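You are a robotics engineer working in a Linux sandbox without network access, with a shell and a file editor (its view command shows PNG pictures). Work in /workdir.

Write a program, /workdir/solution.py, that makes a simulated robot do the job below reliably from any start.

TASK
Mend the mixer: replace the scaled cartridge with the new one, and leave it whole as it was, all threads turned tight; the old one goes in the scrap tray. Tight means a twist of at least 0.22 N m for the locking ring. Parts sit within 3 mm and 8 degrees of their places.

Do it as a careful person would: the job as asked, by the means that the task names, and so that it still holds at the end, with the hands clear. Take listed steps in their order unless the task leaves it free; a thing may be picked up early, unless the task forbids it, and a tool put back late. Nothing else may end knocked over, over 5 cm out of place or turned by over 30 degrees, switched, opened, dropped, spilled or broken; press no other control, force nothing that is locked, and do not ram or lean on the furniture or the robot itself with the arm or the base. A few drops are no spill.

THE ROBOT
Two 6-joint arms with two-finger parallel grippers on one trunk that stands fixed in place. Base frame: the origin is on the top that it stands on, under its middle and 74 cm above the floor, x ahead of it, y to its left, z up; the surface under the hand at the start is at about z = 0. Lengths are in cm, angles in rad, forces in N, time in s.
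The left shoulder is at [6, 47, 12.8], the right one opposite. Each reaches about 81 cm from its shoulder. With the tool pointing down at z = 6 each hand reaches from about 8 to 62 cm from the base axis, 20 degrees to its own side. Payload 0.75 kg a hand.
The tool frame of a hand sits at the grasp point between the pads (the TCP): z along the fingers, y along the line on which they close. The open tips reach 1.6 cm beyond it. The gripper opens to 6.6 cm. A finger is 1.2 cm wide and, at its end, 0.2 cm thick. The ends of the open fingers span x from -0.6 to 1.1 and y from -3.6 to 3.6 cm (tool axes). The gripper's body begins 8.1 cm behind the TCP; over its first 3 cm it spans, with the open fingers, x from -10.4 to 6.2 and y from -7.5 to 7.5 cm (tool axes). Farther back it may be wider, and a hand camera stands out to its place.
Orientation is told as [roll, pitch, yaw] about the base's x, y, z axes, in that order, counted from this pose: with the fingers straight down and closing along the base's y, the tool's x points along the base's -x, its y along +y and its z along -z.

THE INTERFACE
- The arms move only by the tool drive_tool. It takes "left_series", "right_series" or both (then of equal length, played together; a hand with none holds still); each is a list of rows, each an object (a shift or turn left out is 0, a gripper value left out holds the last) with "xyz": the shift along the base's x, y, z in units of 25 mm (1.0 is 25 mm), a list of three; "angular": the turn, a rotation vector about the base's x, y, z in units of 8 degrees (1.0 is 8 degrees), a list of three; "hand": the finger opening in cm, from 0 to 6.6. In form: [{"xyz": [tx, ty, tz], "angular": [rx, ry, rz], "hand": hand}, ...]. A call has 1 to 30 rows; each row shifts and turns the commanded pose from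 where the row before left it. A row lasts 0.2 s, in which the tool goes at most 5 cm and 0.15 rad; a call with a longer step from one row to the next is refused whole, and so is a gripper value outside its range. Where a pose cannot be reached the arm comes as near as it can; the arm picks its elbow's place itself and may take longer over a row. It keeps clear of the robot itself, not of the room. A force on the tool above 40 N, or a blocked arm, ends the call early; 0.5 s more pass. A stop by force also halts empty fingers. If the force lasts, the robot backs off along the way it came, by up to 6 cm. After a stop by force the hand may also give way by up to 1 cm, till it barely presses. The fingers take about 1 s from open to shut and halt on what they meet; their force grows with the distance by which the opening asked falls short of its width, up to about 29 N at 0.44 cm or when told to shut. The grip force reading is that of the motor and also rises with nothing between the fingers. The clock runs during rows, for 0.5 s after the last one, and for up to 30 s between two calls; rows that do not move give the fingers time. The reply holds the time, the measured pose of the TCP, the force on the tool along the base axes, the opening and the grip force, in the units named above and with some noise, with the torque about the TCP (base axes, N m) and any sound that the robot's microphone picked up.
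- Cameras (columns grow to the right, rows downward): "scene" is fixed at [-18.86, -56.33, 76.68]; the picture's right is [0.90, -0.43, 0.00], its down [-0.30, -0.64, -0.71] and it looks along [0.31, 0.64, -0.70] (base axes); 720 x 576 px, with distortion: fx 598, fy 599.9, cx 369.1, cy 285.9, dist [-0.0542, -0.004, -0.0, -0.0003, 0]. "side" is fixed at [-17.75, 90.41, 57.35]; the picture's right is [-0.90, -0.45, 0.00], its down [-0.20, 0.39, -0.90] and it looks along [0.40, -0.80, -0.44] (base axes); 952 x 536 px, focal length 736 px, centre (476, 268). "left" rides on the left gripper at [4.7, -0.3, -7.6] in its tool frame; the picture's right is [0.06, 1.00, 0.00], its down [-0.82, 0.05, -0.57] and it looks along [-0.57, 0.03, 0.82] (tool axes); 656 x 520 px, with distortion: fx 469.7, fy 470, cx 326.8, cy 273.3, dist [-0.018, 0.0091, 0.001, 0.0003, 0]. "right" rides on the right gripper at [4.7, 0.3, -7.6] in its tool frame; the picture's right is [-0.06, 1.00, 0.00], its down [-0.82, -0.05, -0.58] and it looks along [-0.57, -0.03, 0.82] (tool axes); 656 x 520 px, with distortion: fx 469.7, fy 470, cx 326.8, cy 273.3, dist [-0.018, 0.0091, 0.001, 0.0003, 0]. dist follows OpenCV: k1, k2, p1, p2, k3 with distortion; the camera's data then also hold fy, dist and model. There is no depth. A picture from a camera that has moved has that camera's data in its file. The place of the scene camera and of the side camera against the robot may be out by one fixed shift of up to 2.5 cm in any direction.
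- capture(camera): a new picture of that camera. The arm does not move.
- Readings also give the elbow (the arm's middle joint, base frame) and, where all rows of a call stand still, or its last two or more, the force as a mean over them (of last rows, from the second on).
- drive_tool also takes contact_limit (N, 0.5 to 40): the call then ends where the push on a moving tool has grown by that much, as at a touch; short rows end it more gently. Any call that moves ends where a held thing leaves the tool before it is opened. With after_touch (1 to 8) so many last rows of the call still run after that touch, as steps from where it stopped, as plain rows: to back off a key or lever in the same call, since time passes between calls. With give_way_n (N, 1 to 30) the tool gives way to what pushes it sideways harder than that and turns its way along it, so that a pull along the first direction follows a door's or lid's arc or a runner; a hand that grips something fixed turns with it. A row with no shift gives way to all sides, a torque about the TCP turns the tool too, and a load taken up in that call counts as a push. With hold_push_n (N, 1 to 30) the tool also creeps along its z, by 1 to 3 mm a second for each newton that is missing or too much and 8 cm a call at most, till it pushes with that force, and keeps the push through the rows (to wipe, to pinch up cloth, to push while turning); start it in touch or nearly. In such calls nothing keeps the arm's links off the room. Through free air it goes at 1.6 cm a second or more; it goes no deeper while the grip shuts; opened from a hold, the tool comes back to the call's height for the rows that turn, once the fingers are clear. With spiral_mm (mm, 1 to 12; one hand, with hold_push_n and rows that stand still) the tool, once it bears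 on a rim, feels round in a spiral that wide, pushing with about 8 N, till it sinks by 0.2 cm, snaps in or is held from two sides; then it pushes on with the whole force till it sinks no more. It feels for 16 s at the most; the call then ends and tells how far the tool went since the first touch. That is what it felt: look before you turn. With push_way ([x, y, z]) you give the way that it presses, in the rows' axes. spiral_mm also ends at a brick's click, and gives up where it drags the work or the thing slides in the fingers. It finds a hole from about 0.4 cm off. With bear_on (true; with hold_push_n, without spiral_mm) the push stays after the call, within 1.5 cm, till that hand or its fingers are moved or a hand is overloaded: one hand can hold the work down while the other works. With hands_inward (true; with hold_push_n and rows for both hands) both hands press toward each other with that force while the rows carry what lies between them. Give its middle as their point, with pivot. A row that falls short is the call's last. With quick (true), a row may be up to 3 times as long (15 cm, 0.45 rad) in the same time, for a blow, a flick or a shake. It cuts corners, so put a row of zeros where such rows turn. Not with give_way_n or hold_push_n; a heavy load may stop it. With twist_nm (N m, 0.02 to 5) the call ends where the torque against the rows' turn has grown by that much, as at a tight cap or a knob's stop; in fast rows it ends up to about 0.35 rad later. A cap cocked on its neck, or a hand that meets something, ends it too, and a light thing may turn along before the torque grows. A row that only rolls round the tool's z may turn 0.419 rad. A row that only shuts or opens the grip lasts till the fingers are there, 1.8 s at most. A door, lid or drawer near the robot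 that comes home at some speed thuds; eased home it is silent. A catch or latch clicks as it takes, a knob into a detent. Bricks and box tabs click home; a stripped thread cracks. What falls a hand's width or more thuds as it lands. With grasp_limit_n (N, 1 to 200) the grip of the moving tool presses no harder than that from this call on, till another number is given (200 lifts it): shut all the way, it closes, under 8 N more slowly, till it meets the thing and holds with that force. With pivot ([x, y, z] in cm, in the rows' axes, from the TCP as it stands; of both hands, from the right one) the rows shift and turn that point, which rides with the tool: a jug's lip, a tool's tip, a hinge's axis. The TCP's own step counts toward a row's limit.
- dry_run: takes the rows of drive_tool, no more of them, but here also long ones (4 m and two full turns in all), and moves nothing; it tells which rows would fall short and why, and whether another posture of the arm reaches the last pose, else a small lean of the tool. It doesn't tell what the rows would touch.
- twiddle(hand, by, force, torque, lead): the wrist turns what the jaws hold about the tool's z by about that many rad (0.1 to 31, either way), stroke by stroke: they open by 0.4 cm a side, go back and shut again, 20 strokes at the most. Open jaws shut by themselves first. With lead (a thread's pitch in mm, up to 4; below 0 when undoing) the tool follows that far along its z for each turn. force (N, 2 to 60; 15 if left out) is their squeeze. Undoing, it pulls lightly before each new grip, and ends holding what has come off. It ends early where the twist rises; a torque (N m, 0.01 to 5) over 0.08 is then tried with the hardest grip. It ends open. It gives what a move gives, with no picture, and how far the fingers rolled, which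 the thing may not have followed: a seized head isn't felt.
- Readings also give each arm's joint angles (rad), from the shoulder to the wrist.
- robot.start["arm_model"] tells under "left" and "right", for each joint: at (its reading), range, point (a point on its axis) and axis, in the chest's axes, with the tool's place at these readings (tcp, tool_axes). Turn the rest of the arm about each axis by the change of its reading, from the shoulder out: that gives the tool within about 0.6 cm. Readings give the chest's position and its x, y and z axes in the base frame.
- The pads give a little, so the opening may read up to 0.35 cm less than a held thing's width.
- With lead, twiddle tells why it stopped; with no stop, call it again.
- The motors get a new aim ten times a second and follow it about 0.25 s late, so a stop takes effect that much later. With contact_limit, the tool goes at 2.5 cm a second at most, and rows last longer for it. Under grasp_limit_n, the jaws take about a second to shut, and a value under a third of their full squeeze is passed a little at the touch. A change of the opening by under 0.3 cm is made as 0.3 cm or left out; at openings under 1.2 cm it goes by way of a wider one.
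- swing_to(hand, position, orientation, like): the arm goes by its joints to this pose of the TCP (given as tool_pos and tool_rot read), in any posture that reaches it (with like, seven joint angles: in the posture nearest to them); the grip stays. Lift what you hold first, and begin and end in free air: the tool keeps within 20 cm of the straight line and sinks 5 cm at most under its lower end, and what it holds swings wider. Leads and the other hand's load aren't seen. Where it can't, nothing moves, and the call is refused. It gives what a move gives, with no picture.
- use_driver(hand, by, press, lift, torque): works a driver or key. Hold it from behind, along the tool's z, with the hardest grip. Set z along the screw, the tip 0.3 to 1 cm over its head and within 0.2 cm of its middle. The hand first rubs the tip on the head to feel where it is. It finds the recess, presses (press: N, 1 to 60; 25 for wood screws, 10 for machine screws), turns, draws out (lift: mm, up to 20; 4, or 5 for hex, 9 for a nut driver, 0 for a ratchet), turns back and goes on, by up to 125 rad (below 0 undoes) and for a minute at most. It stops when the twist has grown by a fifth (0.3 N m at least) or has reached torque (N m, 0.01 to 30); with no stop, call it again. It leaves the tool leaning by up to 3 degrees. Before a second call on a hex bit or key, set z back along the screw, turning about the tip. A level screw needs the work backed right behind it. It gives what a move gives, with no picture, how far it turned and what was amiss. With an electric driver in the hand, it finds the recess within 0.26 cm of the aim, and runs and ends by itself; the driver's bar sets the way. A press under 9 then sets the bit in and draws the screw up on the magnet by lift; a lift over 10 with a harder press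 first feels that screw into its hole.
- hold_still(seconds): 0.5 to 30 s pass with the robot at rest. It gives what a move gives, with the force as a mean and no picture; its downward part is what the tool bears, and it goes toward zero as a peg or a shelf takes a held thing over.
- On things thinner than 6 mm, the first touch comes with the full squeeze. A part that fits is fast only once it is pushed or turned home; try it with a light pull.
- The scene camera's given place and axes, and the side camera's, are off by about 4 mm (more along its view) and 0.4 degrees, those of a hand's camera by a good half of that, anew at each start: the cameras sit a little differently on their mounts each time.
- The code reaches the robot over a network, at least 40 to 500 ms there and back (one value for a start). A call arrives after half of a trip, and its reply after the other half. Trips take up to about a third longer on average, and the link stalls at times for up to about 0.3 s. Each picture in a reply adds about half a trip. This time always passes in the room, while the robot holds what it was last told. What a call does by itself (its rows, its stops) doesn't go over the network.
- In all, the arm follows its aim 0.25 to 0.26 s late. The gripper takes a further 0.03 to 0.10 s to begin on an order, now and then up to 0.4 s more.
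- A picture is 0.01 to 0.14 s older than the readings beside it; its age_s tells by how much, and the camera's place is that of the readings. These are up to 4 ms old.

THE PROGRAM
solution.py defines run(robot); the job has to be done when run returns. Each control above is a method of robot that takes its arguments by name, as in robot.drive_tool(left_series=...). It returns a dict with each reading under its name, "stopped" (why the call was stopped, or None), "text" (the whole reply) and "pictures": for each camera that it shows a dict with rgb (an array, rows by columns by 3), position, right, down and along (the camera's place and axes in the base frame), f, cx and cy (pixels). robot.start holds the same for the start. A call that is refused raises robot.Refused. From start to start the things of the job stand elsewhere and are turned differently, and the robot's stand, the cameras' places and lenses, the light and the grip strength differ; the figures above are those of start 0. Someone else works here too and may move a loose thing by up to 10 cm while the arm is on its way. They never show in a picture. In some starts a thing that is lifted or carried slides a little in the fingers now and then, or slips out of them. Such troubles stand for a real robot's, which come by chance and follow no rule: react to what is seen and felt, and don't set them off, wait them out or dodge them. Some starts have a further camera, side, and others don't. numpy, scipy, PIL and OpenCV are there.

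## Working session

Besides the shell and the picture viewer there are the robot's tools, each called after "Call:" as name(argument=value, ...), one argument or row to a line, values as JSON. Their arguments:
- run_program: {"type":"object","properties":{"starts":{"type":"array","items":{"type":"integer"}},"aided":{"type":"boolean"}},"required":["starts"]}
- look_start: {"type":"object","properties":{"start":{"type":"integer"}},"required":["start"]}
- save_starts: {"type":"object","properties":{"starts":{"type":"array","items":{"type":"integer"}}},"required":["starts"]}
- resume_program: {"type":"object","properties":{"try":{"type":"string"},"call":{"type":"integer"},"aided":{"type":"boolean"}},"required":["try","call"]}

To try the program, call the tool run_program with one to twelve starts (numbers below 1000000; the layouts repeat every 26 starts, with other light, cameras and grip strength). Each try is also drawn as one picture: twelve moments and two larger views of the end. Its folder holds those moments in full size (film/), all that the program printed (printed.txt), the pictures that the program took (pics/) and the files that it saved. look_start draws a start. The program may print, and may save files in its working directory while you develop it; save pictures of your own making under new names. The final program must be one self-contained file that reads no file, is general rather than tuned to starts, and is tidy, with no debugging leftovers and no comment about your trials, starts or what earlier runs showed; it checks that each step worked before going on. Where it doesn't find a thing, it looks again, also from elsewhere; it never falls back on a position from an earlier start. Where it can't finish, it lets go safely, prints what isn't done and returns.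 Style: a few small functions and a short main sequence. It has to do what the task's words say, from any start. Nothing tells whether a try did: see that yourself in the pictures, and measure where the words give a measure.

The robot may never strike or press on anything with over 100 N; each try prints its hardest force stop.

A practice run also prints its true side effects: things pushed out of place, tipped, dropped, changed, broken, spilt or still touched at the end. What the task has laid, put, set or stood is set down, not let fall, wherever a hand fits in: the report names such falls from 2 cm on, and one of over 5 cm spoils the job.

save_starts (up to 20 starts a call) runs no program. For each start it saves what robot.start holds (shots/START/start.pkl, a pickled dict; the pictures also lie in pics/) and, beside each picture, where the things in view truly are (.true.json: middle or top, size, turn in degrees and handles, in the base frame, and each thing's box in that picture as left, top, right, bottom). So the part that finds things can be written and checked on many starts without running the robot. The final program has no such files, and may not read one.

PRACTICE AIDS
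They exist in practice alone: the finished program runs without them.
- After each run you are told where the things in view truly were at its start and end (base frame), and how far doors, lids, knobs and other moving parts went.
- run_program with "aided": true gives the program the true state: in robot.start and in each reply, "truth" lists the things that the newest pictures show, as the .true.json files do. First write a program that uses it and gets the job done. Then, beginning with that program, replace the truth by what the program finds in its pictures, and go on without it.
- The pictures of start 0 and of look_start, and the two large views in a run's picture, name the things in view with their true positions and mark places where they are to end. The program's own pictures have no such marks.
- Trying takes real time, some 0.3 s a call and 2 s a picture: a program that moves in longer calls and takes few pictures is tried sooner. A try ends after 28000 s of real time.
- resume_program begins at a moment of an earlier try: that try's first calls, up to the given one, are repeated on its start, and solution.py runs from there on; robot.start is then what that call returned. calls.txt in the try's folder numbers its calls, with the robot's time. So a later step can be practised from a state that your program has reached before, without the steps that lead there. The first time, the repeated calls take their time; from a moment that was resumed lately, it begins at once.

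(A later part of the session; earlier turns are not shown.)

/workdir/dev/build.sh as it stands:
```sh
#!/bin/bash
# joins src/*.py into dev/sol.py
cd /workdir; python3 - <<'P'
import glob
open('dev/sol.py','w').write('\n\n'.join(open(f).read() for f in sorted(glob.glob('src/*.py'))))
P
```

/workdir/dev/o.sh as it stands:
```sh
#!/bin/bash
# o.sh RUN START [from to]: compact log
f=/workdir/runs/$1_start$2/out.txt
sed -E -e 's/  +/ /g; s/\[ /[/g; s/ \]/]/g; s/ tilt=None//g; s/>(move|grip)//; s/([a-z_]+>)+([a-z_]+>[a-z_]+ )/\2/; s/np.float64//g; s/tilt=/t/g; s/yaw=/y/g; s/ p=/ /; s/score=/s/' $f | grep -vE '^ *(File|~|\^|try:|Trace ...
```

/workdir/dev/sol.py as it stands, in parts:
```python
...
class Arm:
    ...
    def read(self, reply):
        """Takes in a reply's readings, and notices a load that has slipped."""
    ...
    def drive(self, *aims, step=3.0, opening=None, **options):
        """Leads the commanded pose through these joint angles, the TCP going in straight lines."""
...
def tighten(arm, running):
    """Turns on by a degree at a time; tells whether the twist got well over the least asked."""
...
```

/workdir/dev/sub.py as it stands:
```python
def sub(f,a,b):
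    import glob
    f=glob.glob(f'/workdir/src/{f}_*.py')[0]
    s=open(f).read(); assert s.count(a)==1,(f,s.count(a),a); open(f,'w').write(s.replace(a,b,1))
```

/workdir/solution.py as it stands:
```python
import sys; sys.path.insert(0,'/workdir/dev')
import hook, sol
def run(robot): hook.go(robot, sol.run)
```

```bash
cd /workdir; for s in 30 33; do W=200 dev/o.sh 03[12] $s 2>/dev/null | head -0; done; for r in "032 30" "032 45"; do W=200 dev/o.sh $r | grep -B3 -A2 "tighten" | sed 's/ foot=\[[^]]*\]//' | cut -c1-190; echo; done; grep -h "screw_down>roll" runs/032_start30/out.txt | grep -o "Tz=[-0-9.]*" | tr '\n' ' '
```

```text
#416 l 600 screw_down>push [0.16 0.03 13.98] t[0.3 0.5] y95 F=[0. 7. -0.8] Tz=0.01 w=3.91 
#417 l 602 screw_down>roll [0.16 0.03 13.97] t[0.3 0.6] y77 F=[-1.5 6.9 -0.2] Tz=0.06 w=3.91 T: ring [0. 0. 11.6] y-121 t0
#418 l 605 screw_down>roll [0.16 0.01 13.93] t[0.1 0.7] y-24 F=[-0.6 4. 2.2] Tz=0.18 w=3.89 T: ring [0. 0. 11.6] y137 t0
#419 l 606 screw_down>tighten [0.16 0.02 13.93] t[0.1 0.7] y-25 F=[0.2 3.7 1.8] Tz=0.13 w=3.89 T: ring [0. 0. 11.6] y136 t0
#420 l 607 screw_down>tighten [0.16 0.02 13.93] t[0.1 0.6] y-26 F=[-0.2 6.1 0.5] Tz=0.13 w=3.89 T: ring [0. 0. 11.6] y135 t0
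#421 l 607 screw_down>tighten [0.16 0.02 13.93] t[0.1 0.6] y-27 F=[-0.6 6.9 1.3] Tz=0.12 w=3.89 T: ring [0. 0. 11.6] y134 t0
#422 l 608 screw_down>tighten [0.17 0.02 13.93] t[0.1 0.6] y-28 F=[-0.3 7. 1.] Tz=0.11 w=3.89 T: ring [0. 0. 11.6] y133 t0
#423 l 609 screw_down>tighten [0.17 0.02 13.93] t[0.2 0.7] y-29 F=[-0.8 4. 2.2] Tz=0.14 w=3.89 T: ring [0. 0. 11.6] y132 t0
#424 l 610 screw_down>tighten [0.17 0.02 13.93] t[0.1 0.8] y-31 F=[0.5 3.7 2.6] Tz=0.16 w=3.89 T: ring [0. 0. 11.6] y130 t0
#425 l 610 screw_down>tighten [0.17 0.02 13.93] t[0.1 0.8] y-32 F=[-0.6 4.4 -0.3] Tz=0.15 w=3.89 T: ring [0. 0. 11.6] y129 t0
#426 l 611 screw_down>tighten [0.17 0.02 13.93] t[0.1 0.8] y-33 F=[0.6 4.4 0.2] Tz=0.13 w=3.89 T: ring [0. 0. 11.6] y128 t0
#427 l 612 screw_down>tighten [0.17 0.02 13.93] t[0.1 0.8] y-34 F=[0.9 4.3 1.5] Tz=0.15 w=3.89 T: ring [0. 0. 11.6] y127 t0
#428 l 613 screw_down>tighten [0.17 0.02 13.93] t[0.1 0.7] y-35 F=[0.2 4. 1.3] Tz=0.13 w=3.89 T: ring [0. 0. 11.6] y126 t0
#429 l 614 screw_down>tighten [0.17 0.02 13.93] t[0.2 0.7] y-35 F=[-0.4 3. 1.2] Tz=0.22 w=3.89 T: ring [0. 0. 11.6] y125 t0
#430 l 617 screw_down>roll [0.17 0.01 13.92] t[0.1 0.6] y-125 F=[-1. 5. 0.2] Tz=0.14 w=3.86 T: ring [0. 0. 11.5] y35 t0
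#431 l 620 screw_down>roll [0.18 0.03 13.89] t[0.1 0.8] y134 F=[0.7 6.5 -0.2] Tz=0.15 w=3.86 T: ring [0. 0. 11.5] y-66 t0
--
#439 l 637 regrip>close_on [0.16 0.34 13.87] t[-0.3 1.4] y94 F=[-1.3 1.6 -1.7] Tz=0.07 w=3.89 
#440 l 638 screw_down>push [0.16 0.34 13.87] t[-0.3 1.4] y94 F=[0.7 -2.1 -0.3] Tz=-0.01 w=3.89 
#441 l 639 screw_down>roll [0.25 0.35 13.88] t[-0.2 1.4] y78 F=[0.6 -3.1 -0.6] Tz=0.17 w=3.89 T: ring [0. 0. 11.5] y-82 t0
#442 l 640 screw_down>tighten [0.26 0.35 13.87] t[-0.2 1.3] y76 F=[0.8 -4.7 0.3] Tz=0.14 w=3.89 T: ring [0. 0. 11.5] y-83 t0
#443 l 640 screw_down>tighten [0.27 0.34 13.87] t[-0.2 1.3] y76 F=[0.6 -4.3 0.] Tz=0.13 w=3.89 T: ring [0. 0. 11.5] y-84 t0
#444 l 641 screw_down>tighten [0.27 0.34 13.87] t[-0.2 1.3] y75 F=[0.9 -1.8 -0.2] Tz=0.13 w=3.89 T: ring [0. 0. 11.5] y-85 t0
#445 l 642 screw_down>tighten [0.28 0.34 13.87] t[-0.1 1.3] y73 F=[1.3 -3.7 -0.5] Tz=0.15 w=3.89 T: ring [0. 0. 11.5] y-87 t0
#446 l 643 screw_down>tighten [0.28 0.34 13.87] t[-0.1 1.3] y72 F=[2.4 -6.9 -0.8] Tz=0.12 w=3.89 T: ring [0. 0. 11.5] y-88 t0
#447 l 644 screw_down>tighten [0.29 0.34 13.87] t[-0. 1.3] y71 F=[0.8 -2.7 -1.3] Tz=0.14 w=3.89 
#448 l 644 screw_down>tighten [0.29 0.34 13.87] t[-0. 1.2] y70 F=[2.6 -4.3 0.1] Tz=0.19 w=3.89 T: ring [0. 0. 11.5] y-90 t0
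#449 l 645 screw_down>tighten [0.3 0.33 13.87] t[-0. 1.2] y69 F=[1.7 -5.4 0.1] Tz=0.11 w=3.89 T: ring [0. 0. 11.5] y-91 t0
#450 l 646 screw_down>tighten [0.3 0.33 13.87] t[-0. 1.1] y68 F=[-0.4 -2.8 -0.1] Tz=0.17 w=3.89 T: ring [0. 0. 11.5] y-92 t0
#451 l 647 screw_down>tighten [0.3 0.33 13.87] t[0. 1.1] y67 F=[0.4 -1.6 -0.7] Tz=0.16 w=3.89 T: ring [0. 0. 11.5] y-93 t0
#452 l 647 screw_down>tighten [0.3 0.33 13.87] t[0. 1.1] y67 F=[0.8 -4.2 0.2] Tz=0.02 w=3.89 
#453 l 652 screw_down>roll [0.47 -0.07 13.87] t[0.3 -0.] y-23 F=[2.2 -7.3 -6.] Tz=0.16 w=3.89 T: ring [0. 0. 11.4] y178 t0
#454 l 656 screw_down>roll [-0.01 -0.17 13.87] t[-0.1 0.] y-125 F=[0.6 -4.4 -7.5] Tz=0.08 w=3.89 T: ring [0. 0. 11.4] y77 t0
#455 l 659 screw_down>roll [-0.02 0.23 13.85] t[-0.1 1.2] y134 F=[0.2 -4.2 -1.1] Tz=0.17 w=3.89 T: ring [0. 0. 11.4] y-24 t0
#456 l 660 screw_down>tighten [-0.01 0.24 13.86] t[-0.3 1.2] y132 F=[0.1 -4.5 0.] Tz=0.14 w=3.89 T: ring [0. 0. 11.4] y-26 t0
#457 l 661 screw_down>tighten [-0.01 0.24 13.86] t[-0.3 1.2] y132 F=[-1.4 0. -1.3] Tz=0.15 w=3.89 
#458 l 662 screw_down>tighten [-0. 0.25 13.85] t[-0.3 1.2] y130 F=[-0.7 0.4 -2.2] Tz=0.15 w=3.89 T: ring [0. 0. 11.4] y-28 t0
#459 l 662 screw_down>tighten [-0. 0.25 13.85] t[-0.2 1.2] y129 F=[-0.7 0.3 -1.5] Tz=0.14 w=3.89 T: ring [0. 0. 11.4] y-29 t0
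#460 l 663 screw_down>tighten [-0. 0.25 13.85] t[-0.2 1.2] y128 F=[-0.3 -2.3 0.1] Tz=0.16 w=3.89 T: ring [0. 0. 11.4] y-30 t0
#461 l 664 screw_down>tighten [0.01 0.26 13.85] t[-0.2 1.2] y127 F=[-0.6 -3.1 -1.2] Tz=0.12 w=3.89 T: ring [0. 0. 11.4] y-31 t0
#462 l 665 screw_down>tighten [0.01 0.26 13.85] t[-0.2 1.2] y126 F=[-0.3 -3. -0.5] Tz=0.16 w=3.89 T: ring [0. 0. 11.4] y-32 t0
#463 l 665 screw_down>tighten [0.02 0.26 13.85] t[-0.2 1.2] y125 F=[0.2 -1.9 -0.4] Tz=0.15 w=3.89 T: ring [0. 0. 11.4] y-33 t0
#464 l 666 screw_down>tighten [0.02 0.26 13.85] t[-0.1 1.2] y124 F=[-0.3 -1.9 -0.1] Tz=0.14 w=3.89 T: ring [0. 0. 11.4] y-34 t0
#465 l 667 screw_down>tighten [0.03 0.27 13.85] t[-0.1 1.3] y122 F=[-0.4 -2.6 -0.6] Tz=0.15 w=3.89 T: ring [0. 0. 11.4] y-36 t0
#466 l 668 screw_down>tighten [0.03 0.27 13.85] t[-0.3 1.3] y122 F=[0.9 -4.3 0.] Tz=-0.11 w=3.89 
#467 l 669 screw_down>regrip [0.03 0.3 13.86] t[-0.2 1.4] y122 F=[0.9 -2.5 -3.] Tz=-0.03 w=5.38 
#468 l 676 regrip>roll [0.05 0.38 13.98] t[-0.2 1.4] y-35 F=[-0.1 2.8 -3.] Tz=-0.06 w=5.38 
--
#475 l 685 screw_down>push [0.19 -0.22 14.09] t[0.1 -0.3] y94 F=[1.2 -2.3 1.3] Tz=0.09 w=3.86 
#476 l 686 screw_down>roll [0.13 -0.21 14.07] t[0. -0.3] y78 F=[1.3 -2.6 0.1] Tz=0.12 w=3.86 T: ring [0. 0. 11.4] y-52 t0
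#477 l 689 screw_down>roll [-0.08 0.14 14.01] t[-0. 0.5] y-24 F=[-0.9 5.3 3.2] Tz=0.19 w=3.86 T: ring [0. 0. 11.3] y-154 t0
#478 l 690 screw_down>tighten [-0.08 0.15 14.] t[0.1 0.6] y-25 F=[-0.4 4.4 4.8] Tz=0.16 w=3.86 T: ring [0. 0. 11.3] y-155 t0
#479 l 691 screw_down>tighten [-0.08 0.15 14.01] t[0. 0.6] y-27 F=[-0.6 1.6 1.8] Tz=0.14 w=3.86 T: ring [0. 0. 11.3] y-157 t0
#480 l 692 screw_down>tighten [-0.08 0.16 14.01] t[0. 0.5] y-28 F=[-1.5 3.1 1.9] Tz=0.11 w=3.86 T: ring [0. 0. 11.3] y-158 t0
#481 l 693 screw_down>tighten [-0.07 0.16 14.01] t[-0.1 0.5] y-29 F=[-1.6 3.4 2.8] Tz=0.1 w=3.86 T: ring [0. 0. 11.3] y-159 t0
#482 l 694 screw_down>tighten [-0.07 0.17 14.] t[-0.1 0.5] y-30 F=[-0.5 0.7 6.7] Tz=0.16 w=3.86 T: ring [0. 0. 11.3] y-160 t0
#483 l 694 screw_down>tighten [-0.07 0.17 14.] t[-0.1 0.5] y-31 F=[-0.9 6.2 5.9] Tz=0.16 w=3.86 T: ring [0. 0. 11.3] y-161 t0
#484 l 695 screw_down>tighten [-0.07 0.18 14.] t[-0.1 0.6] y-32 F=[-2.2 6.3 3.8] Tz=0.16 w=3.86 T: ring [0. 0. 11.3] y-162 t0
#485 l 696 screw_down>tighten [-0.07 0.18 14.] t[-0. 0.6] y-33 F=[-0.1 5. 2.4] Tz=0.16 w=3.86 T: ring [0. 0. 11.3] y-163 t0
#486 l 697 screw_down>tighten [-0.06 0.19 14.] t[-0. 0.6] y-34 F=[-0.3 1.9 5.2] Tz=0.2 w=3.86 T: ring [0. 0. 11.3] y-164 t0
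#487 l 697 screw_down>tighten [-0.06 0.19 14.] t[-0. 0.6] y-35 F=[-0.8 2.4 2.5] Tz=0.12 w=3.86 T: ring [0. 0. 11.3] y-166 t0
#488 l 698 screw_down>tighten [-0.06 0.19 14.] t[-0. 0.6] y-36 F=[-2.5 5.6 0.5] Tz=0.08 w=3.86 
#489 l 702 screw_down>roll [0.3 0.26 13.98] t[0.5 0.5] y-125 F=[2.1 3.9 2.2] Tz=0.14 w=3.86 T: ring [0. 0. 11.3] y105 t0
#490 l 705 screw_down>roll [0.35 -0.11 13.94] t[0.4 -0.6] y134 F=[1.6 1.5 0.5] Tz=0.1 w=3.86 T: ring [0. 0. 11.2] y3 t0
--
#498 l 721 screw_down>push [0.16 -0.09 13.68] t[0. -0.7] y94 F=[0.6 -4.7 0.9] Tz=0.01 w=3.86 
#499 l 722 screw_down>roll [0.12 -0.08 13.67] t[-0.1 -0.9] y77 F=[0. -3.8 0.1] Tz=0.12 w=3.86 T: ring [0. 0. 11.2] y-13 t0
#500 l 726 screw_down>roll [0.05 0.14 13.63] t[-0. -0.3] y-23 F=[-0.5 -3.8 2.1] Tz=0.42 w=3.86 T: ring [0. 0. 11.2] y-113 t0
#501 l 727 screw_down>tighten [0.05 0.14 13.63] t[-0. -0.3] y-23 F=[0.1 0. 1.5] Tz=0.04 w=3.86 
#502 l 728 put_on>let_go [0.08 0.15 13.63] t[-0. -0.3] y-23 F=[-0.3 -0.9 1.6] Tz=-0.05 w=5.88 
#503 l 729 put_on>let_go [0.02 0.27 16.9] t[-0.3 0.9] y-23 F=[0.2 -0.3 -4.3] Tz=-0.09 w=5.88 

#489 l 836 screw_down>roll [0.15 0.04 13.56] t[0.1 0.5] y68 F=[0.5 -2.5 0.4] Tz=0.19 w=3.89 T: ring [0. 0. 11.2] y-4 t0
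#490 l 840 screw_down>roll [0.2 -0.11 13.53] t[0. -0.] y-33 F=[2.1 -6.7 0.2] Tz=0.17 w=3.89 T: ring [0. 0. 11.2] y-104 t0
#491 l 843 screw_down>roll [-0.02 0.63 13.54] t[-0.3 2.1] y-79 F=[-0.9 1.5 0.1] Tz=-0.09 w=3.8 {'stopped': 'stopped in row 8 (left hand): the torque grew by the amount asked; th
#492 l 844 screw_down>tighten [-0.04 0.65 13.54] t[-0.3 2.2] y-79 F=[-0.9 -4. 4.7] Tz=0.34 w=3.76 
#493 l 845 screw_down>tighten [-0.02 0.7 13.55] t[-0.4 2.2] y-80 F=[-0.8 4.3 -0.8] Tz=0.29 w=3.73 
#494 l 846 screw_down>tighten [-0.01 0.72 13.55] t[-0.5 2.3] y-81 F=[0.1 -3.7 4.6] Tz=0.44 w=3.73 
#495 l 847 screw_down>tighten [0.02 0.76 13.57] t[-0.4 2.3] y-82 F=[-1.4 2.5 1.9] Tz=0.46 w=3.73 
#496 l 848 screw_down>tighten [0.05 0.81 13.57] t[-0.4 2.6] y-84 F=[-1. 2.9 0.5] Tz=0.18 w=3.66 
#497 l 849 screw_down>tighten [0.05 0.85 13.56] t[-0.5 2.6] y-84 F=[-0.2 -0.2 3.6] Tz=0.37 w=3.66 
#498 l 850 screw_down>tighten [0.06 0.87 13.56] t[-0.5 2.6] y-85 F=[0.3 -0.1 4.5] Tz=0.47 w=3.63 
#499 l 851 screw_down>tighten [0.07 0.9 13.56] t[-0.5 2.7] y-87 F=[-1. 1.3 5.3] Tz=0.48 w=3.63 
#500 l 852 screw_down>tighten [0.09 0.92 13.56] t[-0.7 2.7] y-88 F=[-1.4 0.9 4.2] Tz=0.49 w=3.63 T: ring [0. 0. 11.2] y-124 t0
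#501 l 853 screw_down>tighten [0.11 0.95 13.56] t[-0.7 2.6] y-89 F=[-1.1 5. 1.7] Tz=0.4 w=3.6 
#502 l 854 screw_down>tighten [0.11 0.95 13.56] t[-0.7 2.6] y-89 F=[-0.5 6.5 1.3] Tz=-0.18 w=3.6 
#503 l 855 put_on>let_go [0.02 0.74 13.55] t[-0.9 2.2] y-89 F=[-0.7 5.4 -0.5] Tz=-0.11 w=5.91 
#504 l 856 put_on>let_go [0.13 0.41 17.17] t[-0.9 2.4] y-88 F=[-1.1 5.1 -4.4] Tz=-0.06 w=5.91 

Tz=0.06 Tz=0.18 Tz=0.14 Tz=0.15 Tz=0.17 Tz=0.16 Tz=0.08 Tz=0.17 Tz=0.12 Tz=0.19 Tz=0.14 Tz=0.1 Tz=0.12 Tz=0.42 
```

```bash
cd /workdir/dev; cat > /tmp/e.py <<'E'
from sub import sub
sub('g','''def tighten(arm, running):
    """Turns on by a degree at a time; tells whether the twist got well over the least asked."""
    peak = arm.twist
    for _ in range(10):
        if peak < running + 0.33:
            arm.drive(arm.aim - [0, 0, 0, 0, 0, 0.02])
            peak = max(peak, arm.twist)
    arm.drive(np.r_[arm.aim[:5], arm.q[5]])
    return peak > running + 0.27
''','''def tighten(arm, running):
    """Turns on by a degree at a time, and unwinds the wrist; returns the most twist that read over the running one."""
    peak = arm.twist - running
    for _ in range(10):
        if peak < TIGHT + 0.13:
            arm.drive(arm.aim - [0, 0, 0, 0, 0, 0.02])
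            peak = max(peak, arm.twist - running)
    arm.drive(np.r_[arm.aim[:5], arm.q[5]])
    return peak
''')
sub('g','''    """Turns the ring down, stroke by stroke, till it is tight."""
    running = None  # the twist that reads while the ring turns freely
''','''    """Turns the ring down, stroke by stroke; tells whether it got tight, with a margin for the reading's noise."""
    twists = [0.15]  # their median is the wrist's own friction, which reads while the ring runs freely
''')
sub('g','''            running = running or arm.twist
            if (arm.stopped or arm.twist > running + 0.1) and tighten(arm, running):
                return True
''','''            running = np.median(twists)
            twists.append(arm.twist)
            peak = tighten(arm, running) if arm.stopped or arm.twist > running + 0.1 else 0
            if peak > TIGHT + 0.05:
                print(f"The locking ring is tightened with {peak:.2f} N m.")
                return True
''')
sub('b','''PITCH = 0.15  # of the locking ring's thread
''','''PITCH = 0.15  # of the locking ring's thread
TIGHT = 0.22  # the least twist that it needs, in N m
''')
E
python3 -c "
import sys; sys.path.insert(0,'/workdir/dev'); exec(open('/tmp/e.py').read())"; ./build.sh; python3 -c "import sol"; awk 'length>120{print FNR": "length}' sol.py; cp sol.py ../solution.py; cp -r ../src ../src_v5; wc -l ../solution.py
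```

```text
1333 ../solution.py
```

Call:
run_program(
  starts=[20,21,22,23,24,25],
)

```text
start 20: the program ran to its end; ended at 954 s after 661 calls; force stops 0; side effects: none; picture: runs/033_start20/film.png
truly, at the start (base frame, cm): new cartridge middle [20.1, -7.9, 3.3], turned -170.0 degrees; mixer shroud middle [16.0, 12.0, 13.0], turned -90.0 degrees; mixer handle middle [13.0, 12.0, 16.5], turned -90.0 degrees; scrap top [20.0, -23.0, 0.4], turned -94.0 degrees; notebook middle [47.0, -36.0, 0.7], turned -82.0 degrees; mixer leaflet middle [34.1, 50.0, 13.3], turned -85.0 degrees; scrap tray middle [20.0, -23.0, 1.4], turned -94.0 degrees
truly, at the end (base frame, cm): new cartridge middle [15.8, 12.0, 13.5], turned -92.0 degrees; mixer shroud middle [16.0, 12.0, 13.0], turned -92.0 degrees; mixer handle middle [13.0, 12.0, 16.5], turned -91.0 degrees; scaled cartridge middle [20.6, -23.1, 3.7], turned -31.0 degrees; scrap top [20.0, -23.0, 0.4], turned -94.0 degrees; scrap tray middle [20.0, -23.0, 1.4], turned -94.0 degrees; mixer leaflet middle [34.1, 50.0, 13.3], turned -85.0 degrees; notebook middle [47.0, -36.0, 0.7], turned -82.0 degrees
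The locking ring is tightened with 0.52 N m.
The mixer is mended.

start 21: the program ran to its end; ended at 967 s after 614 calls; force stops 0; side effects: none; picture: runs/033_start21/film.png
truly, at the start (base frame, cm): new cartridge middle [22.5, -3.5, 3.3], turned 123.0 degrees; mixer shroud middle [16.0, 12.0, 13.0], turned -90.0 degrees; mixer handle middle [13.0, 12.0, 16.5], turned -90.0 degrees; scrap top [20.0, -23.0, 0.4], turned -94.0 degrees; mixer leaflet middle [39.2, 51.5, 13.3], turned -96.0 degrees; notebook middle [47.0, -36.0, 0.7], turned -82.0 degrees; scrap tray middle [20.0, -23.0, 1.4], turned -94.0 degrees
truly, at the end (base frame, cm): new cartridge middle [15.8, 12.0, 13.5], turned -89.0 degrees; mixer shroud middle [16.0, 12.0, 13.0], turned -90.0 degrees; mixer handle middle [13.0, 12.0, 16.5], turned -90.0 degrees; scaled cartridge middle [20.5, -22.8, 3.7], turned -31.0 degrees; scrap top [20.0, -23.0, 0.4], turned -94.0 degrees; scrap tray middle [20.0, -23.0, 1.4], turned -94.0 degrees; mixer leaflet middle [39.2, 51.5, 13.3], turned -96.0 degrees; notebook middle [47.0, -36.0, 0.7], turned -82.0 degrees
Once more, as the locking ring is no longer there.
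The locking ring is tightened with 0.46 N m.
The mixer is mended.

start 22: the program ran to its end; ended at 1071 s after 623 calls; force stops 0; side effects: none; picture: runs/033_start22/film.png
truly, at the start (base frame, cm): new cartridge middle [24.1, -9.6, 3.3], turned 50.0 degrees; mixer shroud middle [16.0, 12.0, 13.0], turned -90.0 degrees; mixer handle middle [13.0, 12.0, 16.5], turned -90.0 degrees; scrap top [20.0, -23.0, 0.4], turned -94.0 degrees; mixer leaflet middle [42.3, 38.0, 13.3], turned -83.0 degrees; notebook middle [47.0, -36.0, 0.7], turned -82.0 degrees; scrap tray middle [20.0, -23.0, 1.4], turned -94.0 degrees
truly, at the end (base frame, cm): new cartridge middle [15.9, 12.0, 13.5], turned -89.0 degrees; mixer shroud middle [16.0, 12.0, 13.0], turned -91.0 degrees; mixer handle middle [13.0, 12.0, 16.5], turned -90.0 degrees; scaled cartridge middle [20.5, -23.0, 3.7], turned -32.0 degrees; scrap top [20.0, -23.0, 0.4], turned -94.0 degrees; scrap tray middle [20.0, -23.0, 1.4], turned -94.0 degrees; mixer leaflet middle [42.3, 38.0, 13.3], turned -83.0 degrees; notebook middle [47.0, -36.0, 0.7], turned -82.0 degrees
The locking ring is tightened with 0.45 N m.
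The mixer is mended.

start 23: the program ran to its end; ended at 1573 s after 968 calls; force stops 1, the hardest at 40 N; side effects: none; picture: runs/033_start23/film.png
truly, at the start (base frame, cm): new cartridge middle [19.2, -5.5, 3.3], turned 49.0 degrees; mixer shroud middle [16.0, 12.0, 13.0], turned -90.0 degrees; mixer handle middle [13.0, 12.0, 16.5], turned -90.0 degrees; scrap top [20.0, -23.0, 0.4], turned -94.0 degrees; mixer leaflet middle [32.8, 37.2, 13.3], turned -87.0 degrees; notebook middle [47.0, -36.0, 0.7], turned -82.0 degrees; scrap tray middle [20.0, -23.0, 1.4], turned -94.0 degrees
truly, at the end (base frame, cm): new cartridge middle [15.9, 12.0, 13.5], turned -93.0 degrees; mixer shroud middle [16.0, 12.0, 13.0], turned -90.0 degrees; mixer handle middle [13.0, 12.0, 16.5], turned -91.0 degrees; scaled cartridge middle [19.9, -22.8, 3.7], turned -38.0 degrees; scrap top [20.0, -23.0, 0.4], turned -94.0 degrees; scrap tray middle [20.0, -23.0, 1.4], turned -94.0 degrees; mixer leaflet middle [40.7, 37.0, 13.3], turned -99.0 degrees; notebook middle [47.0, -36.0, 0.7], turned -82.0 degrees; marker pen middle [49.0, -21.0, 0.9], turned -15.0 degrees
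Once more, as the locking ring has slipped out of the fingers.
Once more, as the locking ring has slid down in the fingers.
Once more, as the locking ring has slipped out of the fingers.
Once more, as the locking ring is askew in the fingers.
Once more, as the locking ring has slipped out of the fingers.
The locking ring is tightened with 0.39 N m.
The mixer is mended.

start 24: the program ran to its end; ended at 975 s after 652 calls; force stops 0; side effects: none; picture: runs/033_start24/film.png
truly, at the start (base frame, cm): new cartridge middle [15.7, -7.7, 3.3], turned -93.0 degrees; mixer shroud middle [16.0, 12.0, 13.0], turned -90.0 degrees; mixer handle middle [13.0, 12.0, 16.5], turned -90.0 degrees; scrap top [20.0, -23.0, 0.4], turned -94.0 degrees; mixer leaflet middle [45.9, 30.6, 13.3], turned -98.0 degrees; notebook middle [47.0, -36.0, 0.7], turned -82.0 degrees; scrap tray middle [20.0, -23.0, 1.4], turned -94.0 degrees
truly, at the end (base frame, cm): new cartridge middle [15.8, 12.0, 13.5], turned -86.0 degrees; mixer shroud middle [16.0, 12.0, 13.0], turned -90.0 degrees; mixer handle middle [13.0, 11.9, 16.4], turned -88.0 degrees; scaled cartridge middle [20.2, -22.4, 3.7], turned -30.0 degrees; scrap top [20.0, -23.0, 0.4], turned -94.0 degrees; scrap tray middle [20.0, -23.0, 1.4], turned -94.0 degrees; mixer leaflet middle [45.9, 30.6, 13.3], turned -98.0 degrees; notebook middle [47.0, -36.0, 0.7], turned -82.0 degrees
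The locking ring is tightened with 0.42 N m.
The mixer is mended.

start 25: the program ran to its end; ended at 1062 s after 681 calls; force stops 0; side effects: none; picture: runs/033_start25/film.png
truly, at the start (base frame, cm): new cartridge middle [8.5, -22.6, 3.3], turned -123.0 degrees; mixer shroud middle [16.0, 12.0, 13.0], turned -90.0 degrees; mixer handle middle [13.0, 12.0, 16.5], turned -90.0 degrees; scrap top [20.0, -23.0, 0.4], turned -94.0 degrees; mixer leaflet middle [38.3, 43.3, 13.3], turned -92.0 degrees; scrap tray middle [20.0, -23.0, 1.4], turned -94.0 degrees; marker pen middle [49.0, -21.0, 0.9], turned -15.0 degrees
truly, at the end (base frame, cm): new cartridge middle [15.8, 12.0, 13.5], turned -89.0 degrees; mixer shroud middle [16.0, 12.0, 13.0], turned -89.0 degrees; mixer handle middle [13.0, 12.0, 16.5], turned -90.0 degrees; scaled cartridge middle [20.4, -22.3, 3.7], turned -30.0 degrees; scrap top [20.0, -23.0, 0.4], turned -94.0 degrees; scrap tray middle [20.0, -23.0, 1.4], turned -94.0 degrees; mixer leaflet middle [38.3, 43.3, 13.3], turned -92.0 degrees; notebook middle [47.0, -36.0, 0.7], turned -82.0 degrees
The locking ring is tightened with 0.46 N m.
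Once more, as the handle is no longer there.
The mixer is mended.
```

```bash
cd /workdir; ls runs | tail -20; cat runs/033_start23/printed.txt; wc -l runs/033_start23/calls.txt; ls runs/033_start23 runs/033_start23/film; ls runs/033_start23/pics | wc -l
```

```text
031_start41
031_start44
032_start29
032_start30
032_start32
032_start34
032_start35
032_start36
032_start37
032_start42
032_start43
032_start45
032_start52
032_start53
033_start20
033_start21
033_start22
033_start23
033_start24
033_start25
Once more, as the locking ring has slipped out of the fingers.
Once more, as the locking ring has slid down in the fingers.
Once more, as the locking ring has slipped out of the fingers.
Once more, as the locking ring is askew in the fingers.
Once more, as the locking ring has slipped out of the fingers.
The locking ring is tightened with 0.39 N m.
The mixer is mended.
968 runs/033_start23/calls.txt
runs/033_start23:
calls.txt
film
film.png
pics
printed.txt
solution.py

runs/033_start23/film:
00_0s.png
01_41s.png
02_125s.png
03_183s.png
04_258s.png
05_360s.png
06_560s.png
07_770s.png
08_965s.png
09_1135s.png
10_1399s.png
11_1573s.png
282
```

View /workdir/runs/033_start23/film.png

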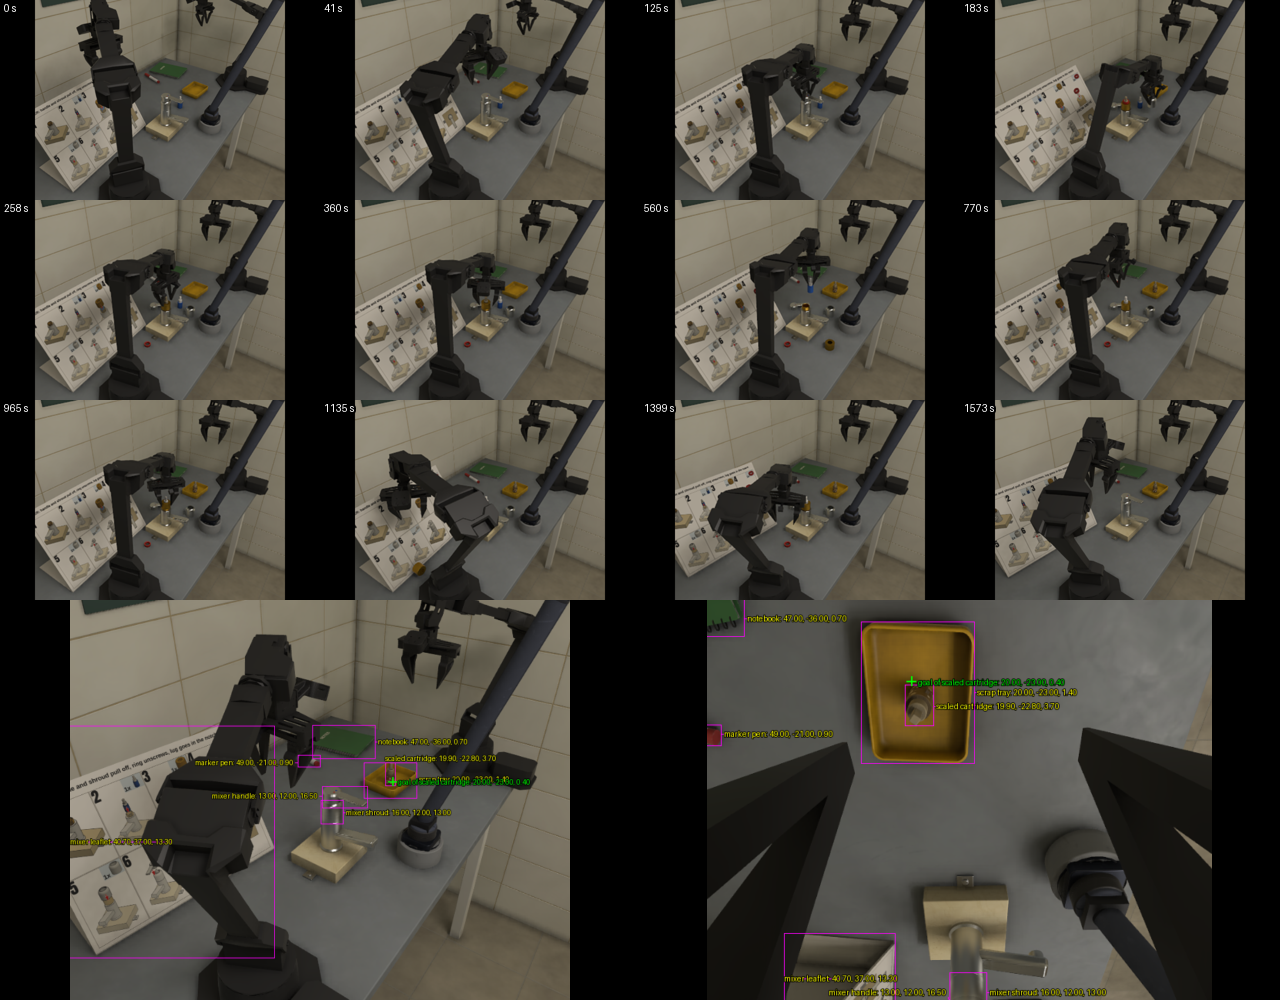

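```bash
cd /workdir; sed -n 1,5p runs/033_start23/calls.txt | cut -c1-250; echo; awk '{print}' runs/033_start23/calls.txt | grep -n -i "stop" | cut -c1-260 | tail -40
```

```text
1 1.8 s swing_to
2 2.9 s swing_to
3 6.3 s drive_tool
4 6.3 s capture
5 11.1 s drive_tool
```

View /workdir/runs/033_start23/film/09_1135s.png

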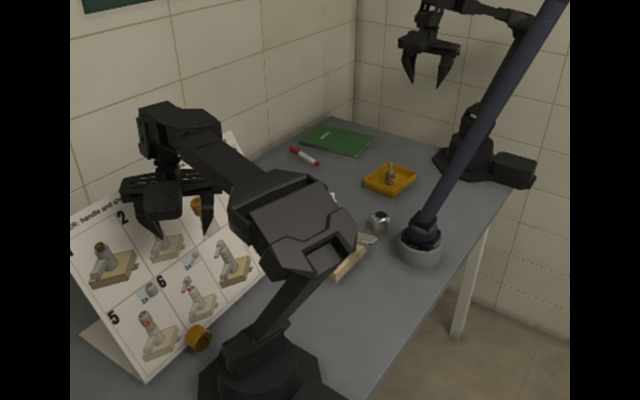

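```bash
cd /workdir; cat src/c_arm.py
```

```text
# ---------------------------------------------------------------- the arms

JOINTS = [0, 1, 3, 4, 5, 6]
ROLL_RANGE = 2.85
LOWEST, HIGHEST = np.array([[-2.9, -1.7, 0.1, -1.6, 0.35, -ROLL_RANGE], [2.9, 1.15, 2.55, 1.6, 2.1, ROLL_RANGE]])
FOLD = 3.83  # of the elbow and the wrist together, beyond which the hand meets its own arm
REACH = 58.5  # from the shoulder to the wrist
WRIST = 20  # from there to the TCP
MAST = (-4, 0, 0)  # where the robot's own mast stands, at the height of the hands
OPEN = 6.6


def rows_for(step):
    """The rows of drive_tool for a shift and a turn."""
    count = int(norm(step[3:]) / 0.145) + 1
    xyz, angular = step[:3] / 2.5 / count, np.degrees(step[3:]) / 8 / count
    return [dict(xyz=list(xyz), angular=list(angular)) for _ in range(count)]


class Arm:
    """Kinematics, calibration and plain motions of one arm."""

    def __init__(self, robot, side):
        self.robot, self.side = robot, side
        model, chest = robot.start["arm_model"][side], robot.start["chest position"]
        self.zero, points, axes = (np.array(model[key], float)[JOINTS] for key in ("at", "point", "axis"))
        self.points, self.axes = points + chest, axes / norm(axes, axis=1, keepdims=True)
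        self.rest = frame(np.add(model["tcp"], chest), model["tool_axes"])
        self.error = np.zeros(15)  # of the joints, of the camera's mount, and the place of the base
        self.load = self.held = None  # the part in the fingers, and its pose in the tool's frame
        self.sounds, self.opening = "", OPEN
        self.read(robot.start)
        self.aim = self.q  # the joint angles last commanded
        self.lens = robot.start["pictures"][side]
        self.mount = inv(self.forward(self.q)[0]) @ camera_pose(self.lens)

    def forward(self, q):
        """The tool's pose in the base frame and the Jacobian, both by the nominal model."""
        T, points, axes = np.eye(4), [], []
        for point, axis, angle in zip(self.points, self.axes, q - self.zero):
            points.append(apply(T, point))
            axes.append(T[:3, :3] @ axis)
            T = T @ pose(point, axis * angle) @ pose(-point)
        T = T @ self.rest
        return T, np.c_[np.cross(axes, T[:3, 3] - points), axes].T

    def inverse(self, goal, q):
        for _ in range(80):
            T, jacobian = self.forward(q)
            step = np.linalg.solve(jacobian, difference(goal, T))
            q = q + step * min(1, 0.2 / (abs(step[:5]).max() + 1e-12))
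            if abs(step).max() < 1e-5:
                return np.r_[q[:5], wrapped(q[5])]
        raise Trouble(f"the {self.side} arm does not reach {goal[:3, 3].round()}")

    @property
    def base(self):
        return upright(np.r_[self.error[12:14], 0], self.error[14])

    @property
    def shoulder(self):
        return apply(self.base, self.points[1])

    @property
    def tool(self):
        return self.tool_at(self.q)

    def tool_at(self, q):
        return self.base @ self.forward(q + self.error[:6])[0]

    def joints_for(self, goal):
        q = self.inverse(inv(self.base) @ goal, self.q + self.error[:6]) - self.error[:6]
        return np.r_[q[:5], wrapped(q[5])]

    def stretch(self, goal):
        """How far the wrist is from the shoulder in this pose."""
        wrist = apply(goal @ inv(self.rest), self.points[4])
        return norm(wrist - self.shoulder)

    def ceiling(self, at):
        """How high the TCP gets over this place, with the tool pointing down."""
        span = norm((at - self.shoulder)[:2])
        return self.shoulder[2] - WRIST + np.sqrt(max(REACH ** 2 - span ** 2, 0))

    def reaches(self, goal):
        try:
            q = self.joints_for(goal) if self.stretch(goal) < REACH else HIGHEST
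        except Trouble:
            return False
        return ((LOWEST < q) & (q < HIGHEST)).all() and q[2] + q[4] < FOLD

    def covers(self, at):
        """Whether the hand can work freely over this place."""
        return self.ceiling(at) > 12 and norm((at - self.shoulder)[:2]) > 23

    def read(self, reply):
        """Takes in a reply's readings, and notices a load that has slipped."""
        def get(name):
            return np.array(reply[f"{self.side}_{name}"], float)

        tool = pose(get("tool_pos"), Rotation.from_euler("xyz", get("tool_rot")).as_rotvec()) @ DOWNWARD
        self.q = self.inverse(tool, get("joint angles")[JOINTS])
        before = self.opening
        self.force, self.twist, self.opening = get("wrist_force"), get("torque")[2], float(get("gripper_width"))
        self.sounds += reply.get("heard") or ""
        self.stopped = reply["stopped"] or "out of reach" in reply["text"]
        if self.stopped:
            self.aim = self.q
        if self.load and self.opening < 0.3:
            part, self.load = self.load, None
            part.pose, part.fallen = upright(self.tool[:3, 3] * [1, 1, 0]), True
            raise Trouble(f"the {part.name} has slipped out of the fingers")
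        if self.load and self.opening < before - 0.45:
            self.held = pose(1.5 * UP) @ self.held
            raise Trouble(f"the {self.load.name} has slid down in the fingers")

    def look(self):
        picture = self.robot.capture(camera=self.side)["pictures"][self.side]
        self.q = self.inverse(camera_pose(picture) @ inv(self.mount), self.q)
        return View(self, picture, self.q, self.opening)

    def preview(self, goal):
        """A view that only tells what would show from a pose."""
        return View(self, self.lens, self.joints_for(goal), self.opening if self.load else OPEN)

    def drive(self, *aims, step=3.0, opening=None, **options):
        """Leads the commanded pose through these joint angles, the TCP going in straight lines."""
        poses = [self.forward(self.aim)[0]]
        for aim in aims:
            start, (end, jacobian), change = poses[-1], self.forward(aim), aim - self.aim
            shift, angle = end[:3, 3] - start[:3, 3], norm(jacobian[3:] @ change)
            count = int(max(norm(shift) / step, angle / 0.12)) + 1
            for share in np.arange(1, count + 1) / count:
                poses.append(self.forward(self.aim + share * change)[0])
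                poses[-1][:3, 3] = start[:3, 3] + share * shift
            self.aim = aim
        rows = [row for a, b in zip(poses, poses[1:]) for row in rows_for(difference(b, a))] or [{}]
        if opening is not None:
            rows[0]["hand"] = opening
        for first in range(0, len(rows), 30):
            self.read(self.robot.drive_tool(**{f"{self.side}_series": rows[first:first + 30]}, **options))
            if self.stopped:
                break
        if abs(self.aim - self.q).max() > 0.15:
            self.aim = self.q

    def move(self, goal):
        """Goes to a pose, leading the command by as much as the soft joints now trail it."""
        self.drive(self.joints_for(goal) + self.aim - self.q)

    def push(self, shift):
        """Only shifts the command: that goes smoothly, and lets the hand give way to what guides it."""
        step = self.forward(self.joints_for(pose(shift) @ self.tool))[0] - self.forward(self.q)[0]
        self.drive(self.inverse(pose(step[:3, 3]) @ self.forward(self.aim)[0], self.aim))

    def steer(self, goal):
        """Corrects what is left to a goal near by."""
        error = difference(goal, self.tool)
        if norm(error[3:]) > 0.02:
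            self.move(goal)
        else:
            self.push(error[:3] * [0.7, 0.7, 1])

    def leaning_over(self, T, place):
        """The joint angles, if any, with which a tool that leans like T gets to a place."""
        T = pose(place - T[:3, 3]) @ T
        return [self.joints_for(T)] if T[2, 2] > -0.98 and self.reaches(T) else []

    def travel(self, goal, opening=None):
        """Goes up, across and down to the goal, round the arm's base and the mast; a load is carried low."""
        start, end = self.tool, self.joints_for(goal)
        places = np.linspace(start[:3, 3], goal[:3, 3], int(norm((goal - start)[:2, 3]) / 3) + 2)
        for place in places:
            for centre, span in ((self.shoulder, 21), (apply(self.base, MAST), 15)):
                outward = (place - centre) * [1, 1, 0]
                place += outward * max(0, span / norm(outward) - 1)
            safe = np.interp(norm(place[:2]), [11, 16], [21.5, 12.5]) if self.load or len(places) < 4 else 24
            place[2] = min(max(place[2], safe), max(self.ceiling(place), 8))
        aims = np.array([self.joints_for(tool_pose(place)) for place in places])
        aims[:, 5] = np.linspace(self.q[5], end[5], len(aims))
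        aims = np.vstack([*self.leaning_over(start, places[0]), aims, *self.leaning_over(goal, places[-1]), end])
        self.drive(*aims + self.aim - self.q, opening=opening)
        if norm((goal - self.tool)[:3, 3]) > 2.5:
            raise Trouble(f"the {self.side} arm was held up on its way")

    def settle(self, goal):
        """Steers onto a goal, but rather stays a little low: on a change of way, friction shifts the hand aside."""
        for _ in range(4):
            x, y, z = (goal - self.tool)[:3, 3]
            if np.hypot(x, y) > 0.12 or not -0.15 < z < 0.3:
                self.steer(raised(goal, -z * (0 < z < 0.3)))

    def descend(self, goal, step=1.0):
        """Steers down the vertical through the goal in short steps; tells whether the way was free."""
        height = self.tool[2, 3] - goal[2, 3]
        for left in np.linspace(height, 0, int(abs(height) / step) + 2)[1:]:
            self.steer(raised(goal, left))
            if self.force[2] > 11:
                return False
        return True

    def lower(self, force):
        """Lowers the hand in small steps till it bears with this force, or something snaps."""
        self.sounds = ""
        for _ in range(40):
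            z = self.tool[2, 3]
            self.push(-0.2 * UP)
            if "snap" in self.sounds or self.force[2] > force and self.tool[2, 3] > z - 0.1 or self.force[2] > 28:
                return

    def relieve(self):
        """Eases off till the hand hardly presses."""
        for _ in range(5):
            if self.force[2] > 4:
                self.push(UP * self.force[2] / 45)

    def grip(self, opening):
        self.drive(opening=opening)

    def swing(self, at, yaw):
        """Goes to a place in the base frame, with the tool pointing down."""
        self.read(self.robot.swing_to(hand=self.side, position=list(at), orientation=[0, 0, yaw]))
        self.aim = self.inverse(tool_pose(at, yaw), self.q)
```

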